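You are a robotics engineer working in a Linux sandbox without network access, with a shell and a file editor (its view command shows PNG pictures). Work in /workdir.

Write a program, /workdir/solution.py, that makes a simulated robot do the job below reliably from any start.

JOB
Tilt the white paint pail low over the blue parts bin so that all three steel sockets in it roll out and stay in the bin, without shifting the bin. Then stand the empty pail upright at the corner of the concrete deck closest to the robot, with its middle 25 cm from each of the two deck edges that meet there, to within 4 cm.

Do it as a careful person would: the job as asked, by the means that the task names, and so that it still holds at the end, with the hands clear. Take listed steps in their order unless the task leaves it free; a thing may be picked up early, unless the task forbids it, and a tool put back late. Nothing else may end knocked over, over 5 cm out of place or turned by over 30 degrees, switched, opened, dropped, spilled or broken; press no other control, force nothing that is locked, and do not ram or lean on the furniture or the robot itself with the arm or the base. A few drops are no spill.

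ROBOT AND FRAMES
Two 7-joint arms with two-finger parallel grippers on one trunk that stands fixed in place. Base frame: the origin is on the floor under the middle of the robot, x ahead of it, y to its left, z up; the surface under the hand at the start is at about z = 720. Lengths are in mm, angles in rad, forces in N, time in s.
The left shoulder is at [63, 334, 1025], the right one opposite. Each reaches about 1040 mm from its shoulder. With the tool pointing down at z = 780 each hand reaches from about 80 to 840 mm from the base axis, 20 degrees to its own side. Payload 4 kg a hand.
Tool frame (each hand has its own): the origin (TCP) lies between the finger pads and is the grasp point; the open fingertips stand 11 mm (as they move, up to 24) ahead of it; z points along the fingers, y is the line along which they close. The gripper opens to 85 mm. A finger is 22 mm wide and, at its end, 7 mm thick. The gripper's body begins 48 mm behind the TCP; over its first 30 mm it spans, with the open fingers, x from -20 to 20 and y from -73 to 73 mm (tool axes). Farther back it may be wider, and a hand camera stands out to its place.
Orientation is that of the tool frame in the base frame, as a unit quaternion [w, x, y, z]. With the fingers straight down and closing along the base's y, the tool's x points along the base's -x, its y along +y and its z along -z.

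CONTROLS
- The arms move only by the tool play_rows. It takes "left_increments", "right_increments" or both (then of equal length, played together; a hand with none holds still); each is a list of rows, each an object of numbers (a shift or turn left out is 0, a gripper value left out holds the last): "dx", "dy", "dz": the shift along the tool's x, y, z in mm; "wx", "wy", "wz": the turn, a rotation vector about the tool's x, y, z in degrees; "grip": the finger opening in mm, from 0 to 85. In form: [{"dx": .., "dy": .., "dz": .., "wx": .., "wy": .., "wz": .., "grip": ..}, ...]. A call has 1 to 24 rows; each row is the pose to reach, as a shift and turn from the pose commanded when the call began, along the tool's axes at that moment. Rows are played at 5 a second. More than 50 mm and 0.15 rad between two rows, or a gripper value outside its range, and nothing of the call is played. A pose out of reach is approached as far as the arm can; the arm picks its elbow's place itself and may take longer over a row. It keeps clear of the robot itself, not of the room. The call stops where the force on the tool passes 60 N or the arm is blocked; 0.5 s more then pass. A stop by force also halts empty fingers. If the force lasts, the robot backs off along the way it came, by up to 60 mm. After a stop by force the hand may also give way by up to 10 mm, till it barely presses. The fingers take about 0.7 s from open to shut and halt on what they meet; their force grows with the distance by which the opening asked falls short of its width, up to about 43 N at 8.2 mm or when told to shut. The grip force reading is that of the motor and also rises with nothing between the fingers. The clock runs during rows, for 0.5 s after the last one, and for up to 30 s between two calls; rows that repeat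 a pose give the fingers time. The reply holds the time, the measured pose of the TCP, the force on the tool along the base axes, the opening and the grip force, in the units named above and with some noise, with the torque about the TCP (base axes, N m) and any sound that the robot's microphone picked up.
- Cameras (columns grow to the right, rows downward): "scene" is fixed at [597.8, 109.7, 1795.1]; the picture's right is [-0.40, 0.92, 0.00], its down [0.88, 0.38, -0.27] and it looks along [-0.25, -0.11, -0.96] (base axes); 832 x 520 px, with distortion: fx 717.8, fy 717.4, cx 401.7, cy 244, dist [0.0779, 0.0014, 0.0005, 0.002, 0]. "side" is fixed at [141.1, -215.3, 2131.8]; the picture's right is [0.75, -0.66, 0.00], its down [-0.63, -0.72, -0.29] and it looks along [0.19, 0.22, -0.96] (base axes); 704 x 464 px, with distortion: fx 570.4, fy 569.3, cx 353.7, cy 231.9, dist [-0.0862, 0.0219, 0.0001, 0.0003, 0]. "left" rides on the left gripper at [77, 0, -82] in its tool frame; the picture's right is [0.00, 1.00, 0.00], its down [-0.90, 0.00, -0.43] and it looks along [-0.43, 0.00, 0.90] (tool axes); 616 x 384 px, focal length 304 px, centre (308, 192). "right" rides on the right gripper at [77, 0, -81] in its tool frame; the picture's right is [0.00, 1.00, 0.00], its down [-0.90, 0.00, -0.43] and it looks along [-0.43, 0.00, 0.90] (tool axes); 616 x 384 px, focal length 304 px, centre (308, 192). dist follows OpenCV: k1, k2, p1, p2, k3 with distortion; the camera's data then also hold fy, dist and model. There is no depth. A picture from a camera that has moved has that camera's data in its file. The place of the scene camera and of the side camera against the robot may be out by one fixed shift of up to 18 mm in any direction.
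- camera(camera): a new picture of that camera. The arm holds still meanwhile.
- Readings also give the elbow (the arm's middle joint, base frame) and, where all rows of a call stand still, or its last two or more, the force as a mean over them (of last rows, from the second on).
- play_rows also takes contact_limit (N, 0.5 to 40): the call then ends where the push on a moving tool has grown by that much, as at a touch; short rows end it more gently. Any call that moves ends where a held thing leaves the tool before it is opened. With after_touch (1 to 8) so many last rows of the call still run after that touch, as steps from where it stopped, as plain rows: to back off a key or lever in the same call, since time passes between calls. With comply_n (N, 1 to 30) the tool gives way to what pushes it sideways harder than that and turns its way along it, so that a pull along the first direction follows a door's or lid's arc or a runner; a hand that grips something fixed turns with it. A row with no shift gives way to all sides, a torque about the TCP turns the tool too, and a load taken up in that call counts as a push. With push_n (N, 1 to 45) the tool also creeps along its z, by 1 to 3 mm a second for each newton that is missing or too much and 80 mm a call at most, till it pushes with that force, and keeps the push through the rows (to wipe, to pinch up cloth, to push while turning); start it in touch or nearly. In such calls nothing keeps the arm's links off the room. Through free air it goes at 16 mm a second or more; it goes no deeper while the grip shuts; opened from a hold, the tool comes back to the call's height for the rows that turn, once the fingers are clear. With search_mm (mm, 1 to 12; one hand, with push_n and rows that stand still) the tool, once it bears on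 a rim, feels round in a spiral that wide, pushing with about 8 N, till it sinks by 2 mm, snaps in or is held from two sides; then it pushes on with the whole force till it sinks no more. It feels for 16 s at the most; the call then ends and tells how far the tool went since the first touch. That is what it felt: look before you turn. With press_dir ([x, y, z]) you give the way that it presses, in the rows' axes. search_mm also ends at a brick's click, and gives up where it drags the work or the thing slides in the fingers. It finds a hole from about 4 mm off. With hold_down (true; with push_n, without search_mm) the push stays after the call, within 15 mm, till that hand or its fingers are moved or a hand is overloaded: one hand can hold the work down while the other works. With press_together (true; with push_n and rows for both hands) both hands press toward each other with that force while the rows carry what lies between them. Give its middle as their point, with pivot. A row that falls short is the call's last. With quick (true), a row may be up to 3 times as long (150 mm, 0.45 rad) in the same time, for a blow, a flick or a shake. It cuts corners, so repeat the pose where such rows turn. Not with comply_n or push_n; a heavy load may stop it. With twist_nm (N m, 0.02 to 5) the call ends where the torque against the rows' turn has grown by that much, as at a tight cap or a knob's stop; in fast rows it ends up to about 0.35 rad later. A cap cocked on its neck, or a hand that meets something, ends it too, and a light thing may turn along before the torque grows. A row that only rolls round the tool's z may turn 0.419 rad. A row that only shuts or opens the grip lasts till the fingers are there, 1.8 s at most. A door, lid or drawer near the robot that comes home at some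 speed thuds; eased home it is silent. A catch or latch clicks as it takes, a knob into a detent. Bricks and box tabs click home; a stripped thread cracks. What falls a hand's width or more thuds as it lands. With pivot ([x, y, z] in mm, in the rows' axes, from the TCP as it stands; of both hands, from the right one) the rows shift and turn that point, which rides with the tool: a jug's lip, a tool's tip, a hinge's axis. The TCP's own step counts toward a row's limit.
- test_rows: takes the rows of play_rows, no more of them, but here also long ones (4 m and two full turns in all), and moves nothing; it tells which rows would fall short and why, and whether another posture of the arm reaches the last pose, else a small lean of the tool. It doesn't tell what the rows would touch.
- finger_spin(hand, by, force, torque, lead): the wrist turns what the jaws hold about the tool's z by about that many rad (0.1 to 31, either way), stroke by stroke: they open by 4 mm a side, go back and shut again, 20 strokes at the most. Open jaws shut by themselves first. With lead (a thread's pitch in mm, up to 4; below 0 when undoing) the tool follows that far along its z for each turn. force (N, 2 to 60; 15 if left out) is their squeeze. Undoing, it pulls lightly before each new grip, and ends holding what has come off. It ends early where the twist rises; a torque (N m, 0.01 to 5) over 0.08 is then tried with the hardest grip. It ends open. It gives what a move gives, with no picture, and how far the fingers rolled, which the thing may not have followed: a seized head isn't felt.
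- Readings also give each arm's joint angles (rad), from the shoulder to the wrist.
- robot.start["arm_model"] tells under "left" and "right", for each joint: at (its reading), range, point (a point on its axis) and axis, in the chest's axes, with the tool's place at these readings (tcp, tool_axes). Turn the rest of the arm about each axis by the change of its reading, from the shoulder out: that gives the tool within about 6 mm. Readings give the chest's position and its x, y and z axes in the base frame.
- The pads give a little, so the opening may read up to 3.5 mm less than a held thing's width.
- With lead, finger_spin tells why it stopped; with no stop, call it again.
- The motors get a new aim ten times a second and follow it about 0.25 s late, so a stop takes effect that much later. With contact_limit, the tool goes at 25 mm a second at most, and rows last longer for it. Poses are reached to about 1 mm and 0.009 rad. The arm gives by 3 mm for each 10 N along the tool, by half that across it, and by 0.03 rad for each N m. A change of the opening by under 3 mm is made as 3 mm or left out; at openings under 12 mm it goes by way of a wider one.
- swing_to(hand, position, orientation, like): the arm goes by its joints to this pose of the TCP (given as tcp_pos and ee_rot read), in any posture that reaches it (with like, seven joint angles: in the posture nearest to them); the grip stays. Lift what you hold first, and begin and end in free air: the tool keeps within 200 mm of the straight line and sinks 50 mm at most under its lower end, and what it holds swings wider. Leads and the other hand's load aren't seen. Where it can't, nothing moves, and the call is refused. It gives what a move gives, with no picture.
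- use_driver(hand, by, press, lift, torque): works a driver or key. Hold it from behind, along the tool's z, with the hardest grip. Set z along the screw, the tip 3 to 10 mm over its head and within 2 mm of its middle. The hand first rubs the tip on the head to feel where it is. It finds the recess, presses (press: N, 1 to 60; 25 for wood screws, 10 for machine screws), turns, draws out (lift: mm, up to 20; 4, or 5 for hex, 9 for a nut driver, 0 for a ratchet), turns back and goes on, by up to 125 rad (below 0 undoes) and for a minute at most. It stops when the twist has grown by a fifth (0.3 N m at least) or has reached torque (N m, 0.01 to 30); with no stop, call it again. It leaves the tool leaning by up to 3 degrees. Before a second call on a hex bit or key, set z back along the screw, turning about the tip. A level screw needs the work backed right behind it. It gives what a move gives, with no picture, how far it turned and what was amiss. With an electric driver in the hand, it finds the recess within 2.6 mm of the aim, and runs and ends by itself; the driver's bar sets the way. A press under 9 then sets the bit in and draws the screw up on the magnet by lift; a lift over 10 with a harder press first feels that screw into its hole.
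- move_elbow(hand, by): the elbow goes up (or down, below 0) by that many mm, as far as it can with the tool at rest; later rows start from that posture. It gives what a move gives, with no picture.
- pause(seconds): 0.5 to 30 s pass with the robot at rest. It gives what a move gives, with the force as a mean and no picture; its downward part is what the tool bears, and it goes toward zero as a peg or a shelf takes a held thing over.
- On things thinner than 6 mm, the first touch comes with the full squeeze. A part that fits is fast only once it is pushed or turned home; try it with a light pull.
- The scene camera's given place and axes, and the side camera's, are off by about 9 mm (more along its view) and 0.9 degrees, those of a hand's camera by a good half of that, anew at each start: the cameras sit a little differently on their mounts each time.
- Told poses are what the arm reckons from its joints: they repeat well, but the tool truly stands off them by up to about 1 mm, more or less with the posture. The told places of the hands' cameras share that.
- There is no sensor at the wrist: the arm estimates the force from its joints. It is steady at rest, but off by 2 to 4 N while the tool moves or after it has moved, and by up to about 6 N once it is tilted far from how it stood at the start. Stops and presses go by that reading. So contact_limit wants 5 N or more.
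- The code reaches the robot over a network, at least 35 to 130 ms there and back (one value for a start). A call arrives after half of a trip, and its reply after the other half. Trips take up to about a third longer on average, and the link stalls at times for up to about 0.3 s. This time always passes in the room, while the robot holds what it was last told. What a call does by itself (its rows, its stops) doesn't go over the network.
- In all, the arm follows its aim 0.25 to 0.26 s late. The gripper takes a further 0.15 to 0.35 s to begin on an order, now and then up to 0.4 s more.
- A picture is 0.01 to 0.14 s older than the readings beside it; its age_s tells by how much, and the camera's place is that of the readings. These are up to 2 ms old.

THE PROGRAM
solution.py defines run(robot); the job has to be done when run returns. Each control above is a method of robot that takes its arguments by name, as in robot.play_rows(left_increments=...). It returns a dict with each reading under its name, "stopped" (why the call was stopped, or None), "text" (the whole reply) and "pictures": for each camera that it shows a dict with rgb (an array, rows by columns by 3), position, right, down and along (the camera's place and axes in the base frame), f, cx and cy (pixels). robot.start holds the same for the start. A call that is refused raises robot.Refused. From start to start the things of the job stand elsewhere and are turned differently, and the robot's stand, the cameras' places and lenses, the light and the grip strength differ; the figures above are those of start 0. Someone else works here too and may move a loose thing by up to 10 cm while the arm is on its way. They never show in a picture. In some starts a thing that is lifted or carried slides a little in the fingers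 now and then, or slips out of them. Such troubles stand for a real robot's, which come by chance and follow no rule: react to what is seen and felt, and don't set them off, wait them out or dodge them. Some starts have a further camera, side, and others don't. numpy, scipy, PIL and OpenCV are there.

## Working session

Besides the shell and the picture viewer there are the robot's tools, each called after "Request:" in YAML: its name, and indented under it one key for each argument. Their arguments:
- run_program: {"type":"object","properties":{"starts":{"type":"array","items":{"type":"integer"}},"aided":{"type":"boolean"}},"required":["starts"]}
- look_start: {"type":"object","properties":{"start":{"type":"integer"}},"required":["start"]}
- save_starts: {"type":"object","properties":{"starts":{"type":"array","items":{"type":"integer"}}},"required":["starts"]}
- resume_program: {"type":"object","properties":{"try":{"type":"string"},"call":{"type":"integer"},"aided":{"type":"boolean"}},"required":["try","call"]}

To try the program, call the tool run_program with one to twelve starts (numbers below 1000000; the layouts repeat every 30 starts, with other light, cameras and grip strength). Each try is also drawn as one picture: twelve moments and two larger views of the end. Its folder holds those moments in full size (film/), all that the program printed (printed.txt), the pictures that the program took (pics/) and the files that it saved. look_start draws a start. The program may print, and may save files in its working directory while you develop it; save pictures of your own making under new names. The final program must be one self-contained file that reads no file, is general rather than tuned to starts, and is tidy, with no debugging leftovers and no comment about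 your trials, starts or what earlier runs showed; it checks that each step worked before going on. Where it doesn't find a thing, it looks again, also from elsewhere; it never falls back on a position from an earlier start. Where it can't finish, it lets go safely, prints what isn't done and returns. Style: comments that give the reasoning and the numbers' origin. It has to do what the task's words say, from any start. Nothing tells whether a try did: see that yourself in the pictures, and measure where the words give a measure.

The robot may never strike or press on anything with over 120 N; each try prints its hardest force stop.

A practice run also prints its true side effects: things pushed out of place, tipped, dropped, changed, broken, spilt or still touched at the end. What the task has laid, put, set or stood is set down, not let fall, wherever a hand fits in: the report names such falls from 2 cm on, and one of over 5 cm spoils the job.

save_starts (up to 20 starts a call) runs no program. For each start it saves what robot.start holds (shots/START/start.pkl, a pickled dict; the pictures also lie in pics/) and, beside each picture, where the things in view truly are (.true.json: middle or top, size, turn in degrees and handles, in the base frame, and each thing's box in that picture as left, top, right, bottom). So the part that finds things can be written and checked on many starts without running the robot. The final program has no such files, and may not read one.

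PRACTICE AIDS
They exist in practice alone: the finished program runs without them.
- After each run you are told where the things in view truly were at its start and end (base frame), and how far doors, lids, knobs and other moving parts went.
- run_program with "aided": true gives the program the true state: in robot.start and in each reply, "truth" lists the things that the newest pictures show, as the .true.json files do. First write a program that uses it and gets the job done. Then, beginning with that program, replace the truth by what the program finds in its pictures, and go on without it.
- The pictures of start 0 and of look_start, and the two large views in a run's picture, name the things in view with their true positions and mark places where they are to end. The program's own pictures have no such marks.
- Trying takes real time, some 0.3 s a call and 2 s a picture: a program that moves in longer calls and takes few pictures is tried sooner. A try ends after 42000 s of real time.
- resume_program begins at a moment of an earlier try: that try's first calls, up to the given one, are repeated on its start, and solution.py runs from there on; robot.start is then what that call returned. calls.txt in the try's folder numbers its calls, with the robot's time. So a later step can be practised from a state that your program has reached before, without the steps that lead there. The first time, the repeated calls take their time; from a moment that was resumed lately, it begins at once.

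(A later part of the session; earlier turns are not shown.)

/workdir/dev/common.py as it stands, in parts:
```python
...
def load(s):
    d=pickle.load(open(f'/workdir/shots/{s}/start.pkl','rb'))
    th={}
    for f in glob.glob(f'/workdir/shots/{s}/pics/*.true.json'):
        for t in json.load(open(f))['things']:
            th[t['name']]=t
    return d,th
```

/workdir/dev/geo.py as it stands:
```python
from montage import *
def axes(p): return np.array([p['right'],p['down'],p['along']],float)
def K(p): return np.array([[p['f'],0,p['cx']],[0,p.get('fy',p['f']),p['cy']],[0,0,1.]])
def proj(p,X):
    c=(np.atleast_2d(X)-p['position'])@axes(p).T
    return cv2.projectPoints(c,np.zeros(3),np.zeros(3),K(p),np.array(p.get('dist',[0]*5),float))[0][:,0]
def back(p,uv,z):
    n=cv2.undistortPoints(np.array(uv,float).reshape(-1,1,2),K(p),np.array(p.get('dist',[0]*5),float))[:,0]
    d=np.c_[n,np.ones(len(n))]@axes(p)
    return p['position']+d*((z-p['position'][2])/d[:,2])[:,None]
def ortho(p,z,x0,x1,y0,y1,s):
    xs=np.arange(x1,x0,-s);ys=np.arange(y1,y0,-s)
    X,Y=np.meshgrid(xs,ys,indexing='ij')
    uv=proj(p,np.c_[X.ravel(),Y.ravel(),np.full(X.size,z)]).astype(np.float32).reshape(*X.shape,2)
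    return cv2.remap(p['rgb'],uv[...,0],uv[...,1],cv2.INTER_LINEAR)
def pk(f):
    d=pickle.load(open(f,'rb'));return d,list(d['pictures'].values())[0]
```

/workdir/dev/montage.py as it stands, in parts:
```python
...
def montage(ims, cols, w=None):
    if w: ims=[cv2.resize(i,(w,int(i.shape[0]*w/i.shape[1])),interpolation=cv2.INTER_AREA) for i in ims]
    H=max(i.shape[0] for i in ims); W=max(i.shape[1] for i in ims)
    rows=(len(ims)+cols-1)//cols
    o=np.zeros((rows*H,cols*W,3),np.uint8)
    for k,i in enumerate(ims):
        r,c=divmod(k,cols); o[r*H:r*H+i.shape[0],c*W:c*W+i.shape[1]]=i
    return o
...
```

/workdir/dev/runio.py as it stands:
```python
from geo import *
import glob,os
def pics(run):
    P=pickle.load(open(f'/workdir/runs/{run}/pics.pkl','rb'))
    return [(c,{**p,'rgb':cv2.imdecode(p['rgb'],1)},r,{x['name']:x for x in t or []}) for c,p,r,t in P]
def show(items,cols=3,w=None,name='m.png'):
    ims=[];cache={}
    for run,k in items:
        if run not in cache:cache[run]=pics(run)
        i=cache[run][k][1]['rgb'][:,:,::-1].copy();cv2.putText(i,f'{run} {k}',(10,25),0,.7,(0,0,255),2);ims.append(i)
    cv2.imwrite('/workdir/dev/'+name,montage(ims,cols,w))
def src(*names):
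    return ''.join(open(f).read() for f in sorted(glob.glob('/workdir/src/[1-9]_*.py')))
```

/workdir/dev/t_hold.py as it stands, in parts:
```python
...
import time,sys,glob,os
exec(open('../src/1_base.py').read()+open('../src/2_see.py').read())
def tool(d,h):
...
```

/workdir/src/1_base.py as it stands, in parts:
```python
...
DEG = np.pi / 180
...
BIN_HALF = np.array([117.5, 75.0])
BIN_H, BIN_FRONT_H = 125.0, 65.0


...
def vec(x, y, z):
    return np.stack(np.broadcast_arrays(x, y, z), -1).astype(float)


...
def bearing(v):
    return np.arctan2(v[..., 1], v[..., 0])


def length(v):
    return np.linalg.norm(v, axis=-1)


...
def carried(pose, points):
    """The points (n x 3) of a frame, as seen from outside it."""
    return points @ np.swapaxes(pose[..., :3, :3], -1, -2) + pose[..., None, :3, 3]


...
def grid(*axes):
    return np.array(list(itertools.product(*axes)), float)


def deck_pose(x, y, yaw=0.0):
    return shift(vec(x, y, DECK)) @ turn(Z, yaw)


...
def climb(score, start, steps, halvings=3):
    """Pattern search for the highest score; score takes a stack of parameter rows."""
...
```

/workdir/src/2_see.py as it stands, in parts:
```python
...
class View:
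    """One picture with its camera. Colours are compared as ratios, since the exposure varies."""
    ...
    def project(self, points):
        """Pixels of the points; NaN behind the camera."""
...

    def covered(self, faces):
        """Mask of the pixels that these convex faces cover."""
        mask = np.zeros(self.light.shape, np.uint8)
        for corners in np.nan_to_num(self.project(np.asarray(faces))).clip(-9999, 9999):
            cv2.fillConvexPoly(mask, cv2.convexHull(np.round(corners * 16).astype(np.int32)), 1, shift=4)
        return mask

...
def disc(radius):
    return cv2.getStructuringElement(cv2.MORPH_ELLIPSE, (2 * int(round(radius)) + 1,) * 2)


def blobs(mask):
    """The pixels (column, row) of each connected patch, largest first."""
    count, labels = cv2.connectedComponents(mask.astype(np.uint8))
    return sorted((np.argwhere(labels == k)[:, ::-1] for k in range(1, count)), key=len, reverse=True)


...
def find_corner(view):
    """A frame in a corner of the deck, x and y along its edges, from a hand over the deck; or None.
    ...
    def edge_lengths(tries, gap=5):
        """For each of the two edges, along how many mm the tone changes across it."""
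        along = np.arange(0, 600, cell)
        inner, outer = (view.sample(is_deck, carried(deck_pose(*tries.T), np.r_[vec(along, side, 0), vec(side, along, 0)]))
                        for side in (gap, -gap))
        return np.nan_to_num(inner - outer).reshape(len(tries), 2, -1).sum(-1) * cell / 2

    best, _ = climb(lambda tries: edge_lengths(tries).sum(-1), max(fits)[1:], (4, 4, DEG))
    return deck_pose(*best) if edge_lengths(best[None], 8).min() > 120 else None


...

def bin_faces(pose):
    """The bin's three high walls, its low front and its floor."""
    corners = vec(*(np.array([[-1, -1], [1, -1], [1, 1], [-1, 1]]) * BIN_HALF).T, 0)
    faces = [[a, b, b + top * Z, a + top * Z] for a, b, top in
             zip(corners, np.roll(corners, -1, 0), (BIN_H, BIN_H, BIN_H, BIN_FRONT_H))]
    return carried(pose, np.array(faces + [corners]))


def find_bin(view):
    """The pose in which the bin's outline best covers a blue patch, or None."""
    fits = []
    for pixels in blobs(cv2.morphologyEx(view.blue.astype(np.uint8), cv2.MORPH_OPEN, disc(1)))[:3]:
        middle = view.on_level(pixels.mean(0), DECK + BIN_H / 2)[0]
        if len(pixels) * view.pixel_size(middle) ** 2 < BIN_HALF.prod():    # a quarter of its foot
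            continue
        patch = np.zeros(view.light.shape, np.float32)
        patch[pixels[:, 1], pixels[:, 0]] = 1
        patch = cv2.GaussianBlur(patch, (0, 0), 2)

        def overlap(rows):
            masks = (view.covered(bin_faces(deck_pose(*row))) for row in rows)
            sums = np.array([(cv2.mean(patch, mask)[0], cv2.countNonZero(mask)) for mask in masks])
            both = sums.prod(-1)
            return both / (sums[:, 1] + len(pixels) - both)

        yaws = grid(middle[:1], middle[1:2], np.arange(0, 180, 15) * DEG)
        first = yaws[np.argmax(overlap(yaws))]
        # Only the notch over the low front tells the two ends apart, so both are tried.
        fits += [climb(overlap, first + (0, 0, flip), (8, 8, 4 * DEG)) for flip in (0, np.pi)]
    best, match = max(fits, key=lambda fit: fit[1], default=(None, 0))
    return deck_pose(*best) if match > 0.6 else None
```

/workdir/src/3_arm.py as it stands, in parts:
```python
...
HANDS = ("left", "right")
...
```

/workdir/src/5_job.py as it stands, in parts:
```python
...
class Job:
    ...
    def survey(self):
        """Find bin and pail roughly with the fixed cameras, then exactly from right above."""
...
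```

```bash
cd /workdir; grep -v "^ pic\|binwatch" runs/011_start4/log.txt | cut -c1-110 | grep -v "swin" | grep -v "w 50\|w 85" | head -150; cat runs/011_start4/printed.txt | tail -5; ls runs/011_start4
```

```text
survey [ 432. -124.] [52. 10.] steel 1723 [] bin [441. 304.] -126 corner [ 207. -548.] -0.5
hover left 1.69 [ 436.7  -124.95]
  play l 73.0 [ 458. -198.  883.] w 5.3 32.1 Fz 0.7 
  play l 75.5 [ 458. -198.  914.] w 4.8 31.7 Fz -5.1 
watch [ 0.  -0.   6.2 -0.2 -0.6] 0.93
  play l 79.0 [494. -79. 916.] w 4.8 31.6 Fz -2.2 
watch [ 0.  -0.  12.2 -0.6 -0.8] 0.92
  play l 80.2 [491. -78. 907.] w 4.8 31.7 Fz -3.2 
watch [ 0.  -0.  12.8 -0.8 -0.9] 0.92
  play l 82.9 [491. -80. 889.] w 4.8 31.2 Fz 0.0 STOP stopped in row 9 (left hand): the force on the tool chan
  play l 84.8 [492. -79. 889.] w 49.9 0.0 Fz -0.6 
  play l 86.5 [490. -80. 975.] w 49.9 0.1 Fz -2.4 
>> Looking again: the pail slid in the fingers
survey [479. -12.] [44. 10.] steel 1113 [] bin [438. 308.] -125 corner [ 207. -548.] -0.5
  play l 109.9 [ 469.   34. 1092.] w 49.9 0.1 Fz -0.8 
  play l 117.4 [489. -87. 966.] w 49.9 0.0 Fz -0.7 
hover left 1.87 [ 4.8085e+02 -3.2500e-01]
  play l 119.1 [492. -77. 941.] w 49.9 0.0 Fz -0.8 
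  play l 122.0 [492. -75. 881.] w 49.9 0.1 Fz -0.8 
  play l 123.8 [491. -75. 883.] w 4.8 32.4 Fz 0.4 
  play l 126.2 [492. -75. 912.] w 4.8 31.5 Fz -6.2 
watch [ 0.  -0.   9.2 -0.6 -0.6] 0.89
  play l 128.9 [466.   0. 922.] w 4.8 31.3 Fz -4.2 
watch [ 0.  -0.   9.  -0.6 -0.6] 0.9
  play l 131.6 [451.  52. 973.] w 4.0 30.3 Fz -3.7 
watch [ 0.  -0.   6.   0.  -0.8] 0.92
  play l 133.8 [ 432.  141. 1031.] w 3.5 30.6 Fz -4.3 
watch [ 0.   0.   5.8 -0.9  0.6] 0.9
  play l 136.7 [ 410.  241. 1018.] w 4.0 30.6 Fz -4.7 
watch [ 0.   0.   5.5 -1.1  0.8] 0.88
  play l 143.3 [ 412.  234. 1023.] w 4.0 30.8 Fz -3.5 
watch [ 0.   0.   4.  -0.9  0.9] 0.86
  play l 148.9 [ 409.  244. 1020.] w 3.5 30.4 Fz -2.8 heard: thud, thud, thud 
watch [ 0.  -0.   7.5 -1.3  0.7] 0.89
  play l 154.5 [ 407.  259. 1018.] w 2.9 29.3 Fz -0.9 
watch [ 0.   0.   8.5 -7.9  1.1] 0.74
  play l 156.9 [ 430.  143. 1032.] w 2.9 29.6 Fz -1.2 
watch [ 0.   0.   6.  -7.1  1.5] 0.8
  play l 159.3 [453.  45. 968.] w 2.9 29.1 Fz -3.4 
watch [  0.    0.   11.8 -12.2   1. ] 0.68
  play l 161.4 [464.   2. 923.] w 2.9 29.4 Fz -2.9 
watch [  0.   -0.   18.8 -10.1   2.1] 0.72
  play l 162.8 [470.   5. 912.] w 2.9 29.5 Fz -2.6 
watch [  0.    0.   12.2 -12.6   0.5] 0.7
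  play l 166.0 [470.   4. 889.] w 2.9 29.2 Fz -0.5 STOP stopped in row 11 (left hand): the force on the tool c
  play l 167.8 [471.   4. 889.] w 49.9 0.1 Fz -0.5 
  play l 169.3 [453.   9. 972.] w 49.9 0.0 Fz -0.9 
>> Looking again: the pail slid in the fingers
survey [486.  69.] [32. 10.] steel 0 [789, 682, 366, 265] bin [438. 297.] -124 corner [ 207. -548.] -0.5
  play l 195.2 [ 492.  115. 1092.] w 49.9 0.1 Fz -2.1 
  play l 203.1 [480.  -7. 967.] w 49.9 0.0 Fz -0.3 
hover left 1.96 [490.95   80.175]
  play l 204.2 [486.   4. 940.] w 49.9 0.0 Fz -0.2 
  play l 207.1 [486.   4. 882.] w 49.9 0.1 Fz 0.0 
  play l 209.3 [486.   4. 883.] w 5.5 32.6 Fz -0.5 
  play l 210.9 [486.   4. 912.] w 5.5 32.2 Fz -3.6 
watch [ 0.   0.  13.2  0.  -0.9] 0.94
  play l 211.9 [487.   1. 907.] w 5.5 31.9 Fz -2.6 
watch [ 0.   0.  12.5  0.  -1.1] 0.94
  play l 214.1 [486.  -1. 897.] w 5.5 32.7 Fz -1.4 STOP stopped in row 7 (left hand): the force on the tool ch
>> Looking again: the pail slid in the fingers
survey [495.  83.] [16. 10.] steel 0 [798, 649, 373, 294] bin [436. 295.] -125 corner [ 207. -548.] -0.5
hover left 1.94 [501.2    76.375]
  play l 271.1 [476.   5. 882.] w 2.9 29.6 Fz -1.4 
  play l 272.8 [477.   5. 912.] w 2.9 29.9 Fz -4.0 
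watch [ 0.   0.  -0.8  0.4 -0.6] 0.93
  play l 275.5 [463. -12. 911.] w 2.9 29.6 Fz -5.3 
watch [ 0.   0.  -0.8  0.6 -0.5] 0.93
  play l 278.1 [450.  34. 965.] w 2.9 28.9 Fz -3.3 
watch [ 0.   0.   0.   0.4 -0.5] 0.94
  play l 280.5 [ 431.  123. 1027.] w 2.9 29.3 Fz -1.5 
watch [ 0.   0.   4.2 -4.3  0.1] 0.92
  play l 282.7 [ 407.  230. 1018.] w 2.9 29.7 Fz -3.1 
watch [ 0.   0.   5.  -5.1  0.4] 0.87
  play l 288.6 [ 409.  220. 1023.] w 2.9 29.0 Fz -2.2 
watch [ 0.   0.   5.  -4.3  0.2] 0.92
  play l 294.2 [ 407.  232. 1020.] w 2.9 29.0 Fz -1.5 
watch [  0.   -0.   11.  -12.    1.1] 0.86
  play l 297.2 [440.  71. 997.] w 2.9 29.9 Fz -3.0 
watch [  0.    0.   10.8 -14.8   0.8] 0.86
  play l 300.3 [461. -10. 923.] w 2.9 29.3 Fz -3.3 
watch [  0.    0.    8.8 -14.2  -0.1] 0.84
  play l 301.8 [463. -13. 902.] w 2.9 29.8 Fz -4.0 
watch [  0.    0.    9.  -14.2   0.1] 0.84
  play l 303.9 [464. -14. 892.] w 2.9 29.3 Fz -2.5 STOP stopped in row 6 (left hand): the force on the tool ch
>> Looking again: the pail slid in the fingers
survey [483.  57.] [36. 10.] steel 0 [794, 677, 343, 162] bin [441. 304.] -125 corner [ 207. -548.] -0.5
hover left 2.01 [481.775  63.2  ]
  play l 339.1 [481. -13. 882.] w 5.3 32.5 Fz 0.7 
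  play l 340.7 [482. -13. 912.] w 5.3 32.6 Fz -4.1 
watch [ 0.   0.  -0.5  0.  -1.1] 0.94
  play l 343.4 [469.  -3. 911.] w 5.3 32.2 Fz -2.9 
watch [ 0.  -0.  -0.2  0.  -1.5] 0.94
  play l 345.9 [455.  42. 965.] w 5.3 32.7 Fz -3.0 
watch [ 0.  -0.   1.  -0.4 -1.1] 0.94
  play l 348.2 [ 435.  132. 1029.] w 5.3 32.5 Fz -2.3 
watch [ 0.  -0.   1.8 -0.2 -0.6] 0.95
  play l 350.5 [ 414.  236. 1020.] w 5.3 32.5 Fz -1.7 
watch [ 0.  -0.   1.2 -0.4 -0.5] 0.95
  play l 356.3 [ 414.  224. 1024.] w 4.8 31.9 Fz -2.4 
watch [ 0.  -0.   5.5 -2.6  0.8] 0.87
  play l 362.0 [ 409.  260. 1018.] w 4.8 32.2 Fz -0.9 
  play l 362.8 [ 412.  241. 1019.] w 4.8 32.0 Fz -1.6 
watch [ 0.  -0.   6.5 -2.6  0.9] 0.84
  play l 368.4 [ 406.  272. 1016.] w 2.9 29.4 Fz -2.2 
  play l 369.2 [ 410.  254. 1018.] w 2.9 29.3 Fz -2.6 
watch [ 0.  -0.   6.2 -6.8  1.2] 0.72
  play l 371.5 [ 431.  146. 1035.] w 2.9 30.1 Fz -0.5 
watch [ 0.  -0.   8.2 -7.5  1. ] 0.73
  play l 373.9 [453.  50. 972.] w 2.9 29.2 Fz -1.3 
watch [ 0.  -0.   6.2 -6.9  1.1] 0.73
  play l 376.2 [469.  -2. 918.] w 2.9 29.0 Fz -3.1 
watch [ 0.  -0.   5.8 -6.8  1. ] 0.76
  play l 377.4 [468.  -2. 899.] w 2.9 29.6 Fz -2.5 
watch [ 0.  -0.   5.  -6.6  1.1] 0.76
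  play l 380.2 [469.  -3. 880.] w 2.9 29.5 Fz -1.2 STOP stopped in row 8 (left hand): the force on the tool ch
  play l 381.9 [469.  -2. 881.] w 49.9 0.0 Fz 1.5 
  play l 383.5 [460.   2. 966.] w 49.9 0.0 Fz -0.8 
>> Looking again: the pail slid in the fingers
survey [494.  72.] [ 8. 10.] steel 0 [800, 703, 290] bin [439. 307.] -125 corner [ 207. -548.] -0.5
  play l 404.3 [ 443.   62. 1092.] w 49.9 0.0 Fz -1.7 
  play l 408.1 [458.   5. 968.] w 49.9 0.0 Fz -0.9 
hover left 1.87 [495.325  67.225]
  play l 409.2 [459.   1. 939.] w 49.9 0.0 Fz -1.9 
  play l 412.1 [460.  -0. 882.] w 49.9 0.0 Fz -1.5 
  play l 414.3 [460.  -0. 883.] w 5.5 32.4 Fz -0.3 
  play l 416.0 [460.  -0. 912.] w 5.3 32.8 Fz -3.4 
watch [ 0.  -0.  -0.5  0.  -1. ] 0.93
  play l 418.6 [467.   0. 912.] w 5.3 32.6 Fz -3.9 
watch [ 0.   0.  -2.8  0.2 -1.1] 0.94
  play l 421.1 [452.  45. 963.] w 5.3 32.1 Fz -2.2 
watch [ 0.  -0.  -0.5 -0.2 -0.9] 0.95
  play l 423.4 [ 434.  134. 1029.] w 5.3 32.3 Fz -0.8 
watch [ 0.  -0.   0.  -0.2 -0.9] 0.95
  play l 425.5 [ 411.  237. 1020.] w 5.3 32.6 Fz 0.2 
watch [ 0.  -0.  -0.8 -0.4 -0.6] 0.93
  play l 431.4 [ 413.  227. 1024.] w 5.3 32.4 Fz -3.2 
watch [ 0.   0.  -0.5 -0.4 -0.4] 0.96
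  play l 437.1 [ 410.  239. 1020.] w 5.3 32.2 Fz -1.2 
watch [ 0.  -0.   4.  -2.6  0.9] 0.87
  play l 442.7 [ 404.  273. 1017.] w 5.3 32.2 Fz -1.9 
  play l 443.5 [ 407.  256. 1020.] w 5.3 32.7 Fz -1.6 
watch [ 0.   0.   2.5 -2.4  0.6] 0.87
  play l 446.9 [ 401.  301. 1010.] w 5.3 32.2 Fz -0.2 
watch [ 0.   0.   1.5 -2.4  0.5] 0.72
  play l 449.6 [ 423.  180. 1036.] w 5.3 32.0 Fz -3.1 
watch [ 0.   0.   3.  -2.4  0.6] 0.9
  play l 452.0 [449.  64. 980.] w 5.3 31.7 Fz -3.4 
watch [ 0.  -0.   4.2 -2.4  0.6] 0.87
  play l 454.5 [466.   0. 916.] w 5.3 32.2 Fz -4.2 
Looking again: the pail slid in the fingers
Looking again: the pail slid in the fingers
Looking again: the pail slid in the fingers
Looking again: the pail slid in the fingers
Not done: the pail is not at the corner.
calls.txt
film
film.png
log.txt
pics
pics.pkl
printed.txt
solution.py
```

```bash
cd /workdir; awk '/^ pic/{p=$1" "$2} /^watch/{print p, $0} /^survey/{print p, $0}' runs/011_start6/log.txt | sed -n 1,32p
```

```text
pic7 right survey [472. -77.] [40. 10.] steel 1590 [] bin [341. 368.] -35 corner [ 244. -491.] -0.6
pic10 left watch [ 0.   0.  -1.8 -0.2 -1.5] 0.92
pic14 left watch [ 0.  -0.   4.  -0.4 -1.2] 0.91
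pic18 left watch [ 0.  -0.   9.  -0.6 -0.8] 0.86
pic22 left watch [ 0.  -0.   8.  -0.9 -0.9] 0.86
pic23 left watch [ 0.  -0.  13.  -2.8  0.1] 0.8
pic24 left watch [ 0.  -0.  13.5 -3.  -0.3] 0.79
pic25 left watch [ 0.  -0.  11.8 -2.8 -0.8] 0.8
pic26 left watch [ 0.  -0.  12.2 -2.8 -0.8] 0.79
pic32 left survey [453. 147.] [64. 10.] steel 1043 [] bin [360. 357.] 146 corner [ 244. -491.] -0.6
pic35 left watch [ 0.  -0.   0.8  0.2 -1.3] 0.92
pic39 left watch [ 0.   0.   0.8  0.2 -1.3] 0.89
pic43 left watch [ 0.   0.   0.   0.  -1.1] 0.92
pic44 left watch [ 0.   0.  -1.5 -0.2 -0.4] 0.93
pic45 left watch [ 0.   0.   6.  -0.9  0.1] 0.91
pic49 left watch [ 0.   0.  -1.5 -0.4  0.3] 0.74
pic50 left watch [  0.    0.  -13.8   0.4  -0.6] 0.55
pic51 left watch [ 0.  -0.  50.  13.1 -4.6] 0.2
pic52 left watch [ 0.   0.  35.8  9.4  1.6] 0.14
pic53 left watch [ 0.  -0.  25.8  3.6 -2.4] 0.2
pic54 left watch [ 0.   0.  19.   2.6 -2.6] 0.19
pic55 left watch [ 0.  -0.  24.5  3.4 -1.6] 0.2
pic61 left survey [402. 127.] [48. 10.] steel 0 [911, 525, 514] bin [361. 357.] 146 corner [ 244. -491.] -0.6
pic64 left watch [ 0.   0.  -1.   0.4 -1.1] 0.85
pic68 left watch [ 0.   0.  -1.2  0.4 -1.4] 0.85
pic72 left watch [ 0.   0.  33.2  0.   0.5] 0.88
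pic73 left watch [ 0.   0.  33.   0.  -0.4] 0.91
pic74 left watch [ 0.   0.  33.2  0.  -0.5] 0.92
pic80 left survey [409. 121.] [48. 10.] steel 0 [882, 529, 500] bin [361. 358.] 145 corner [ 244. -491.] -0.6
pic83 left watch [ 0.   0.  -1.5  0.4 -1.4] 0.85
pic87 left watch [ 0.   0.  28.2  0.2 -0.1] 0.92
pic88 left watch [ 0.   0.  28.2  0.4 -0.4] 0.92
```

```bash
cd /workdir/dev; python3 -c "
from runio import *
r='011_start6'
show([(r,k) for k in (9,18,23,34,45,49,50,51,55,72,31,6)],3,520)"
```

```text
(no output)
```

View /workdir/dev/m.png

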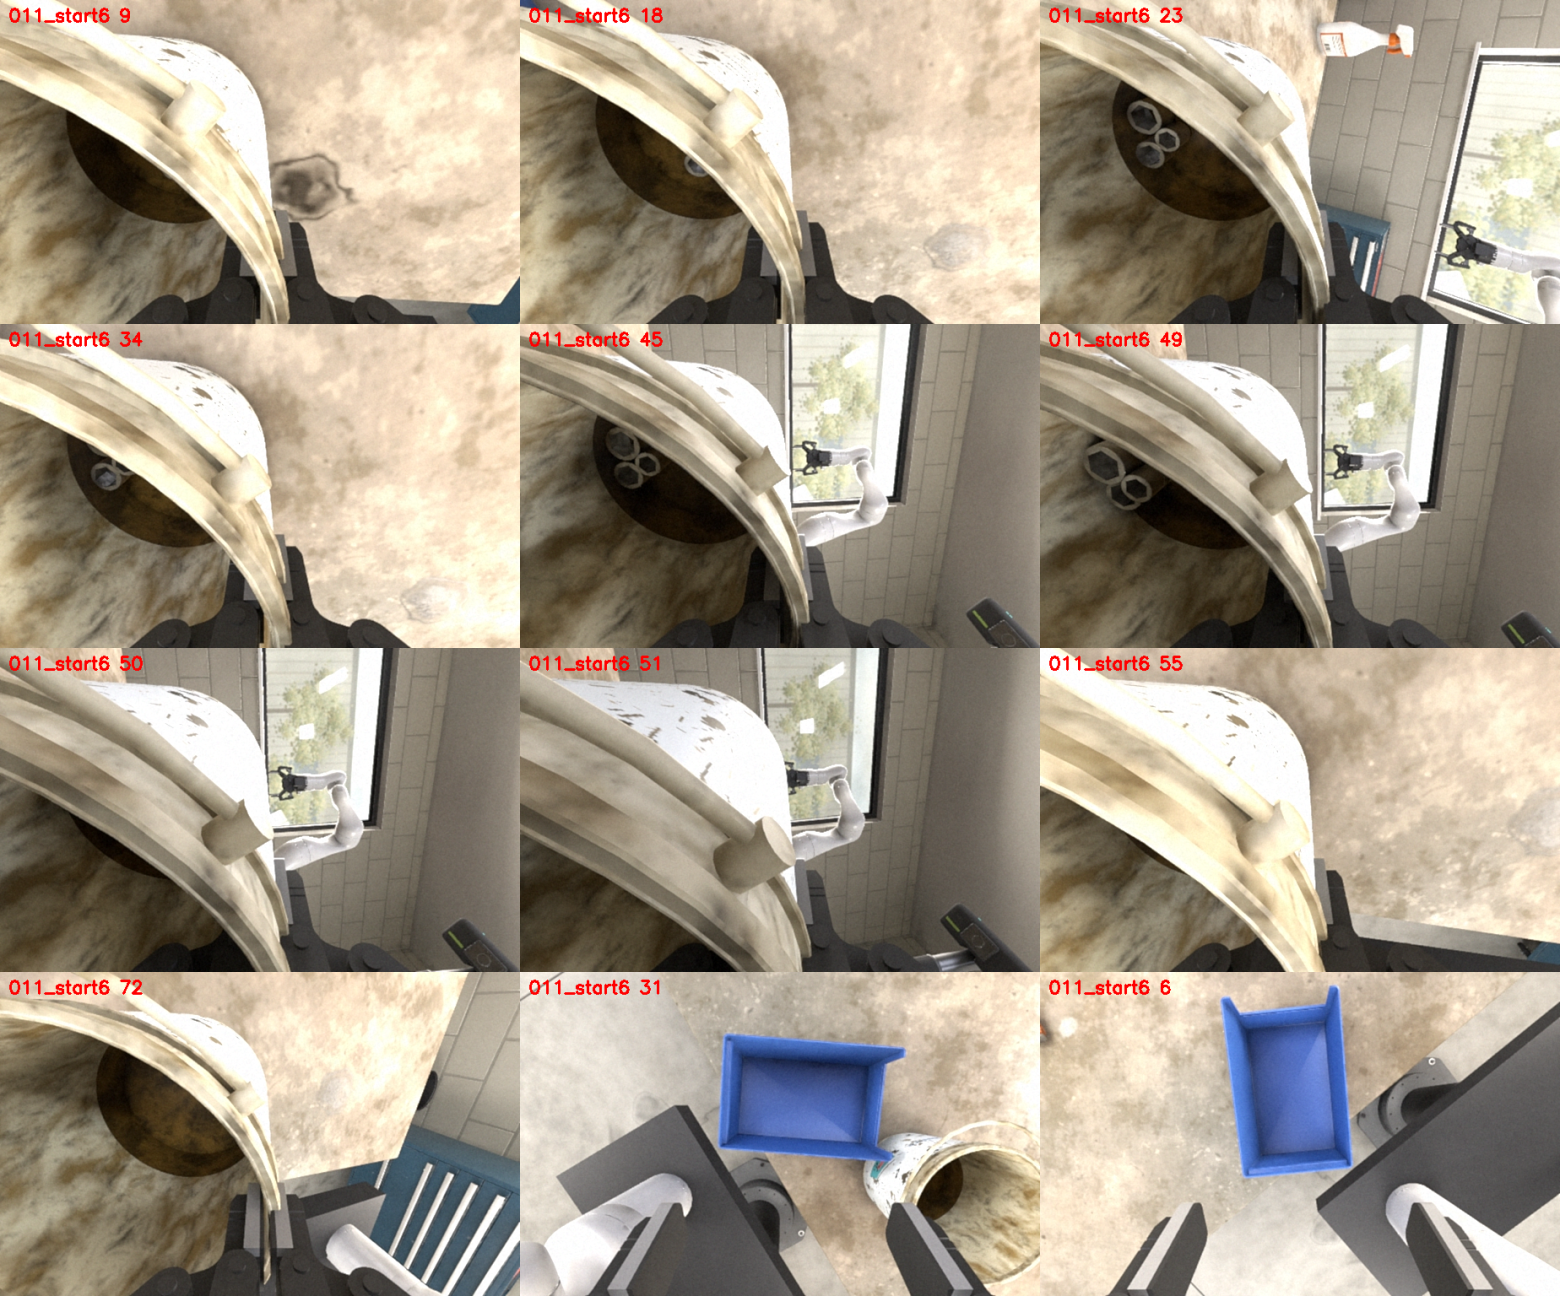

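```bash
cd /workdir/dev; cat > t_bin3.py <<'E'
from runio import *
exec(src())
import sys
P=pics('011_start6')
ims=[]
for k in (6,31):
    c,p,r,t=P[k]; v=View(p); tb=t['parts bin']; print(tb)
    pixels=blobs(cv2.morphologyEx(v.blue.astype(np.uint8), cv2.MORPH_OPEN, disc(1)))[0]
    patch=np.zeros(v.light.shape,np.float32);patch[pixels[:,1],pixels[:,0]]=1;patch=cv2.GaussianBlur(patch,(0,0),2)
    def overlap(rows):
        masks = (v.covered(bin_faces(deck_pose(*row))) for row in rows)
        sums = np.array([(cv2.mean(patch, mask)[0], cv2.countNonZero(mask)) for mask in masks])
        both = sums.prod(-1)
        return both / (sums[:, 1] + len(pixels) - both)
    im=p['rgb'][:,:,::-1].copy()
    for st,col in (((342,368,-35*DEG),(0,255,0)),((360,357,146*DEG),(0,0,255))):
        b,m=climb(overlap,st,(8,8,4*DEG));print(b,m)
        cs,_=cv2.findContours(v.covered(bin_faces(deck_pose(*b))),cv2.RETR_LIST,cv2.CHAIN_APPROX_NONE);cv2.drawContours(im,cs,-1,col,1)
    ims.append(im); ims.append(cv2.cvtColor((patch*255).astype(np.uint8),cv2.COLOR_GRAY2BGR))
    f=find_bin(v);print(f[:2,3],bearing(f[:3,0])/DEG, v.eye)
cv2.imwrite('m.png',montage(ims,2,None))
E
python3 t_bin3.py
```

```text
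{'name': 'parts bin', 'centre': [358.0, 358.0, 782.0], 'size': [150.0, 235.0, 125.0], 'yaw': 55.0, 'tilt': 0, 'foot_top_z': [720.0, 845.0], 'handles': [[452.0, 293.0, 785.0]]}
[341.         368.          -0.60213859] 0.934401512936005
[356.         358.           2.53945406] 0.93434088302831
[341.24550877 367.85826899] -34.50000000000001 [ 324.5  364.9 1194.1]
{'name': 'parts bin', 'centre': [358.0, 358.0, 782.0], 'size': [150.0, 235.0, 125.0], 'yaw': 55.0, 'tilt': 0, 'foot_top_z': [720.0, 845.0], 'handles': [[452.0, 293.0, 785.0]]}
[346.         366.          -0.60213859] 0.9318268916864609
[360.         356.           2.53945406] 0.9349637190201285
[360.18431722 356.67626483] 145.5 [ 321.3  364.5 1194.5]
```

View /workdir/dev/m.png

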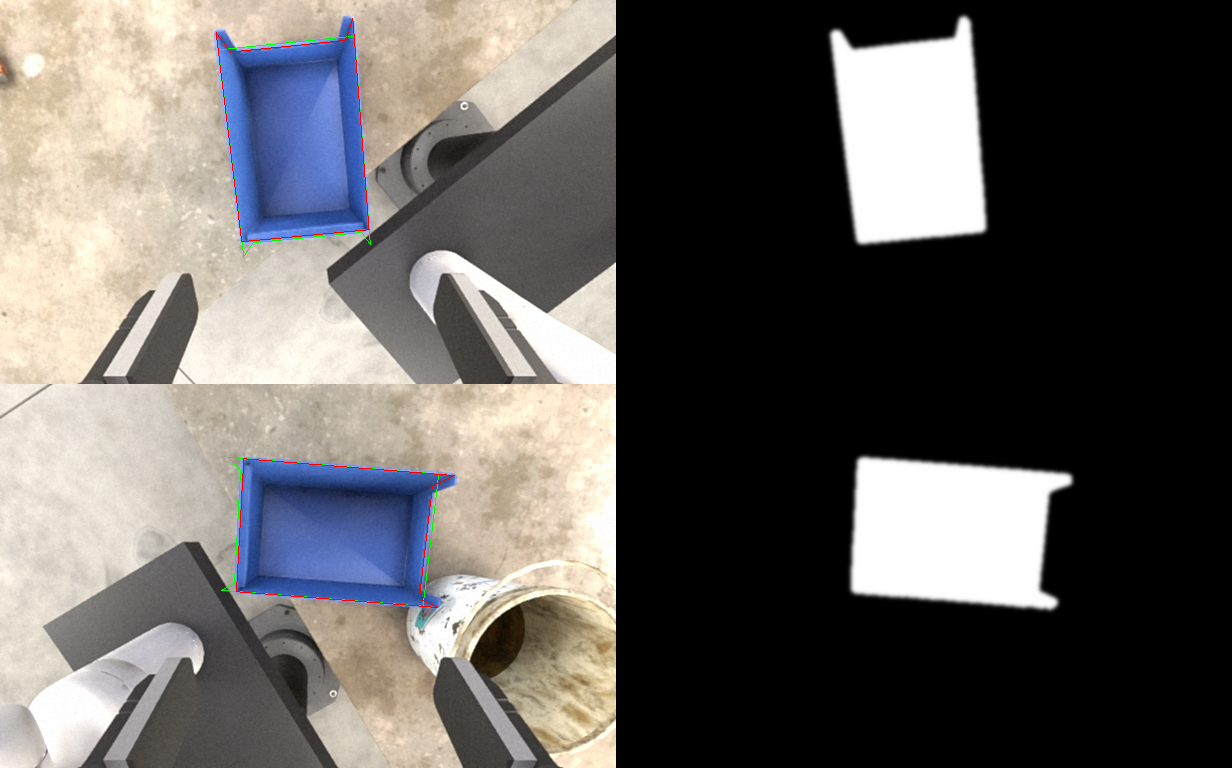

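```bash
cd /workdir/dev; sed -n 1,25p t_b2.py; cat > t_bin3.py <<'E'
from runio import *
exec(src())
import sys
items=[]
for d in sorted(glob.glob('/workdir/runs/0[01]*_start*/pics.pkl')):
    run=d.split('/')[-2]
    try: P=pics(run)
    except Exception as e: print(run,e); continue
    n=0
    for k,(c,p,r,t) in enumerate(P):
        if c in HANDS and 'parts bin' in t and length(np.array(p['position'][:2])-t['parts bin']['centre'][:2])<60 and p['along'][2]<-.95 and p['position'][2]>1150:
            n+=1
            if n<=3: items.append((run,k,p,t['parts bin']))
print(len(items))
pickle.dump(items,open('bin_items.pkl','wb'))
E
python3 t_bin3.py
```

```text
from runio import *
exec(src())
def test(name,views,t):
    h=t['pail handle'];true=bearing(np.subtract(h['handles'][0],h['pivot']));spot=np.array(t['paint pail']['centre'][:2])
    a,e=find_bail(views,spot,None);sc,tr=find_bail.debug
    ok=(np.abs(wrap(tr[:,0]-true))<.4)&(tr[:,1]<.7)
    return f'{name} err {wrap(a-true)/DEG:.0f} el {e/DEG:.0f} {sc[ok].max():.2f}/{sc[~ok].max():.2f}'
o=[]
for s in range(12):
    P,T=pickle.load(open(f'../runs/007_start{s}/survey.pkl','rb'));vs=[View(P[k][1]) for k in range(5)]
    o.append(test(f'7_{s}',vs,T)+f" st {steel_in_pail(vs[3],find_standing_pail(vs[3],vs[3].eye[:2]-50,vs[3].eye[:2]+50))} {steel_in_bin(vs[4],find_bin(vs[4]))}")
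print('\n'.join(o))
for run in sys.argv[1:]:
    P=pics(run);n=0
    for k,(c,p,r,t) in enumerate(P):
        if c=='scene' and [x[0] for x in P[k:k+4]]==['scene','side','left','right'] and n<6:
            vs=[View(x[1]) for x in P[k:k+6]];n+=1
            print(test(f'{run} {k}',vs,P[k+5][3]),'st',steel_in_pail(vs[5],find_standing_pail(vs[5],vs[5].eye[:2]-50,vs[5].eye[:2]+50)),steel_in_bin(vs[4],find_bin(vs[4])))
24
```

```bash
cd /workdir/dev; cat > t_bin4.py <<'E'
from runio import *
exec(src())
items=pickle.load(open('bin_items.pkl','rb'))
for s in range(12):
    P,T=pickle.load(open(f'../runs/007_start{s}/survey.pkl','rb'));items.append((f'007_{s}',4,P[4][1],T['parts bin']))
def faces(pose,T,grow):
    hx,hy=BIN_HALF+grow
    box=lambda xs,ys,top: grid(xs,ys,(0,top))
    return carried(pose,np.array([box((-hx,hx),(-hy,T-hy),BIN_H),box((-hx,hx),(hy-T,hy),BIN_H),box((hx-T,hx),(-hy,hy),BIN_H),box((-hx,T-hx),(-hy,hy),BIN_FRONT_H),box((-hx,hx),(-hy,hy),3)]))
pre=[]
for run,k,p,tb in items:
    v=View(p)
    pixels=blobs(cv2.morphologyEx(v.blue.astype(np.uint8), cv2.MORPH_OPEN, disc(1)))[0]
    pre.append((v,pixels,tb))
for T,grow,blur in ((0,0,2),(8,0,2),(8,0,1),(8,2,1),(12,2,1),(14,3,1)):
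    out=[];err=[]
    for v,pixels,tb in pre:
        patch=np.zeros(v.light.shape,np.float32);patch[pixels[:,1],pixels[:,0]]=1;patch=cv2.GaussianBlur(patch,(0,0),blur)
        def overlap(rows):
            masks = (v.covered(faces(deck_pose(*row),T,grow)) for row in rows)
            sums = np.array([(cv2.mean(patch, mask)[0], cv2.countNonZero(mask)) for mask in masks])
            both = sums.prod(-1)
            return both / (sums[:, 1] + len(pixels) - both)
        c=np.array(tb['centre'][:2]);yaw=bearing(c-np.array(tb['handles'][0][:2]))
        b,m=climb(overlap,(*c,yaw),(8,8,4*DEG));b2,m2=climb(overlap,(*c,yaw+np.pi),(8,8,4*DEG))
        out.append((m,m-m2));err.append(length(b[:2]-c))
    out=np.array(out);print(T,grow,blur,'match',out[:,0].mean().round(3),'margin',np.sort(out[:,1])[:6].round(3),np.median(out[:,1]).round(3),'err',np.mean(err).round(1),np.max(err).round(1))
E
python3 t_bin4.py
```

```text
0 0 2 match 0.937 margin [-0.001  0.003  0.005  0.005  0.005  0.006] 0.009 err 4.3 9.2
8 0 2 match 0.942 margin [0.014 0.015 0.015 0.015 0.016 0.017] 0.021 err 4.1 8.5
8 0 1 match 0.957 margin [0.012 0.014 0.014 0.016 0.016 0.016] 0.024 err 4.1 8.5
8 2 1 match 0.939 margin [0.008 0.008 0.009 0.009 0.01  0.01 ] 0.018 err 5.0 8.2
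12 2 1 match 0.939 margin [0.011 0.011 0.012 0.012 0.012 0.012] 0.022 err 4.7 8.5
14 3 1 match 0.922 margin [0.002 0.009 0.009 0.009 0.01  0.01 ] 0.016 err 5.2 8.1
```

```bash
cd /workdir/dev; python3 - <<'E'
import re
s=open('../src/1_base.py').read()
s=s.replace("BIN_H, BIN_FRONT_H = 125.0, 65.0\n","BIN_H, BIN_FRONT_H, BIN_WALL = 125.0, 65.0, 8.0\n")
open('../src/1_base.py','w').write(s)
s=open('../src/2_see.py').read()
a=s.index('def bin_faces');b=s.index('def find_bin(')
s=s[:a]+'''def bin_blocks(pose):
    """The corners of the bin's side walls, its back, its low front and its floor."""
    x, y = BIN_HALF
    blocks = [((-x, x), (-y, BIN_WALL - y), BIN_H), ((-x, x), (y - BIN_WALL, y), BIN_H),
              ((x - BIN_WALL, x), (-y, y), BIN_H), ((-x, BIN_WALL - x), (-y, y), BIN_FRONT_H), ((-x, x), (-y, y), 0)]
    return carried(pose, np.array([grid(xs, ys, (0, top)) for xs, ys, top in blocks]))


'''+s[b:]
s=s.replace("bin_faces(","bin_blocks(").replace("patch = cv2.GaussianBlur(patch, (0, 0), 2)","patch = cv2.GaussianBlur(patch, (0, 0), 1.5)")
s=s.replace('''    def covered(self, faces):
        """Mask of the pixels that these convex faces cover."""''','''    def covered(self, bodies):
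        """Mask of the pixels that these convex bodies cover, each given by its corners."""''').replace("np.asarray(faces)","np.asarray(bodies)")
open('../src/2_see.py','w').write(s)
E
cat > t_c2.py <<'E'
from runio import *
exec(src())
ims=[]
for run in sys.argv[1:]:
    P=pics(run)
    t=[x[3] for x in P if 'paint pail' in x[3]][0]; true=np.array(t['paint pail']['centre'][:2])+(-230,-420)
    for k in (0,1):
        v=View(P[k][1]); f=find_corner(v)
        print(run,k,true,None if f is None else (f[:2,3].round(),round(bearing(f[:3,0])/DEG,1)))
        im=P[k][1]['rgb'][:,:,::-1].copy()
        if f is not None:
            for q in v.project(carried(f,np.r_[vec(np.arange(0,600,15),0,0),vec(0,np.arange(0,600,15),0)])):
                if np.isfinite(q).all(): cv2.circle(im,tuple(int(x) for x in q),1,(0,0,255),-1)
        ims.append(im)
        if k==1:
            tone=v.warmth+v.light/4
            ims.append(cv2.cvtColor(((tone-np.percentile(tone,75)+.4)/.6*255).clip(0,255).astype(np.uint8),cv2.COLOR_GRAY2BGR))
cv2.imwrite('m.png',montage(ims,3,None))
E
python3 t_c2.py 011_start1 011_start0
```

```text
011_start1 0 [ 200. -500.] None
011_start1 1 [ 200. -500.] None
011_start0 0 [ 200. -500.] None
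011_start0 1 [ 200. -500.] (array([ 213., -503.]), np.float64(0.1))
```

View /workdir/dev/m.png

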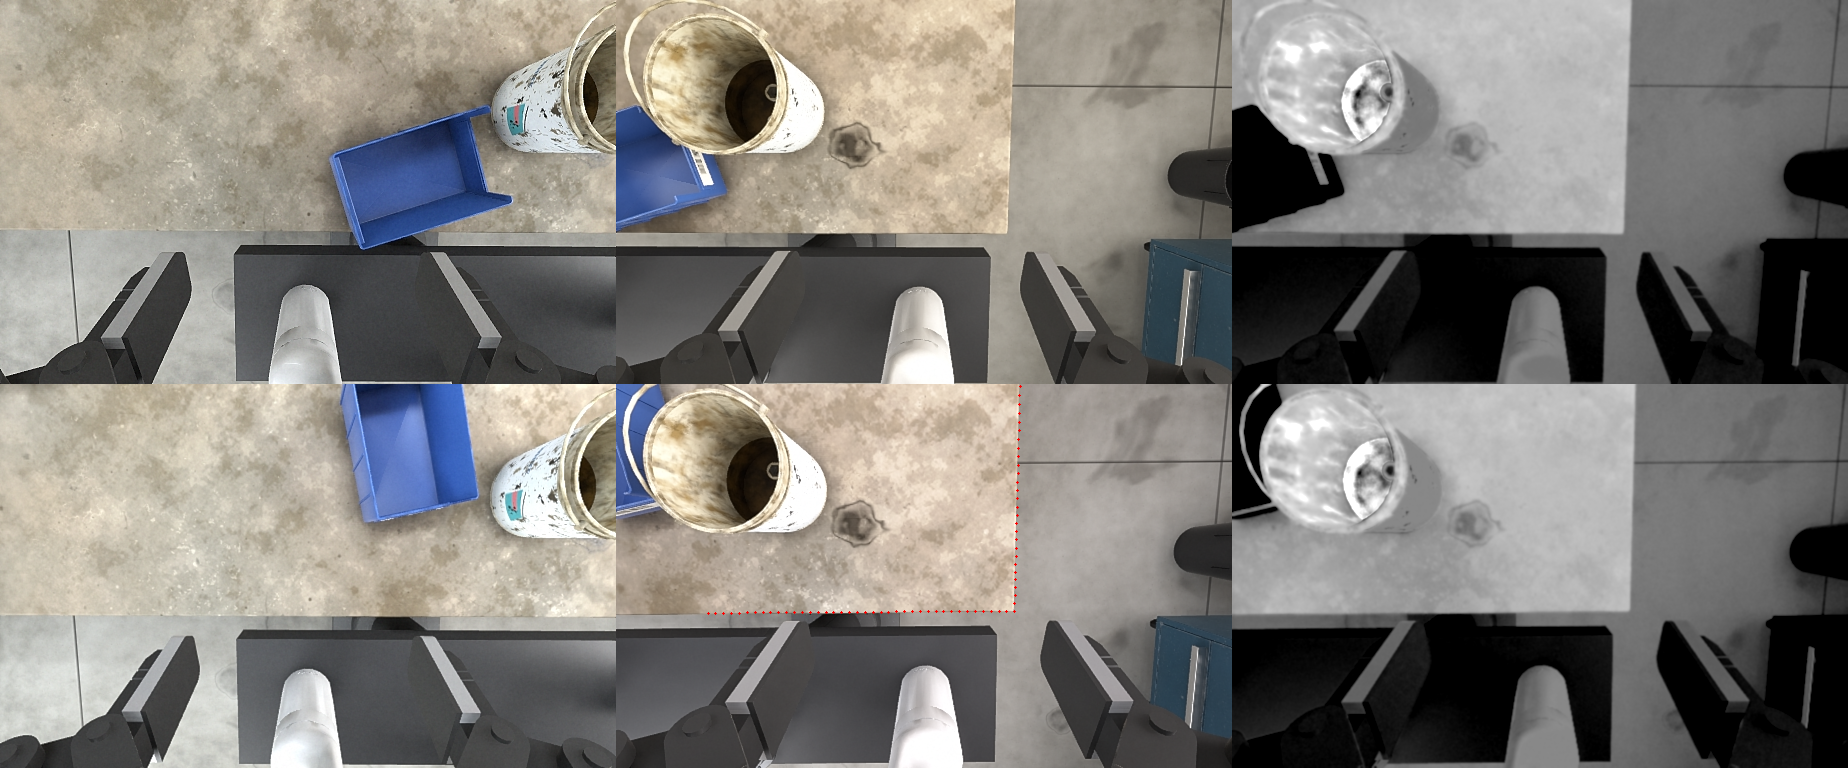

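```bash
cd /workdir/dev; cat > t_c3.py <<'E'
from runio import *
exec(src().replace("    return deck_pose(*best) if edge_lengths","    print(np.round(max(fits),2),best.round(2),edge_lengths(best[None],8));find_corner.d=is_deck;find_corner.b=best\n    return deck_pose(*best) if edge_lengths"))
ims=[]
P=pics('011_start1')
for k in (1,3):
    v=View(P[k][1]); f=find_corner(v); f=deck_pose(*find_corner.b)
    im=P[k][1]['rgb'][:,:,::-1].copy()
    for q in v.project(carried(f,np.r_[vec(np.arange(0,600,15),0,0),vec(0,np.arange(0,600,15),0)])):
        if np.isfinite(q).all(): cv2.circle(im,tuple(int(x) for x in q),1,(0,0,255),-1)
    ims.append(im)
    ims.append(cv2.cvtColor((np.nan_to_num(find_corner.d)*127+128).astype(np.uint8),cv2.COLOR_GRAY2BGR))
cv2.imwrite('m.png',montage(ims,2,None))
E
python3 t_c3.py
```

```text
[ 1.161577e+04  1.635400e+02 -3.925300e+02  5.900000e+00] [ 169.54 -388.53    5.9 ] [[ 44.464314 166.59583 ]]
[ 1.446604e+04  1.941600e+02 -4.122600e+02  6.040000e+00] [ 194.16 -406.26    6.02] [[ 58.182373 138.1469  ]]
```

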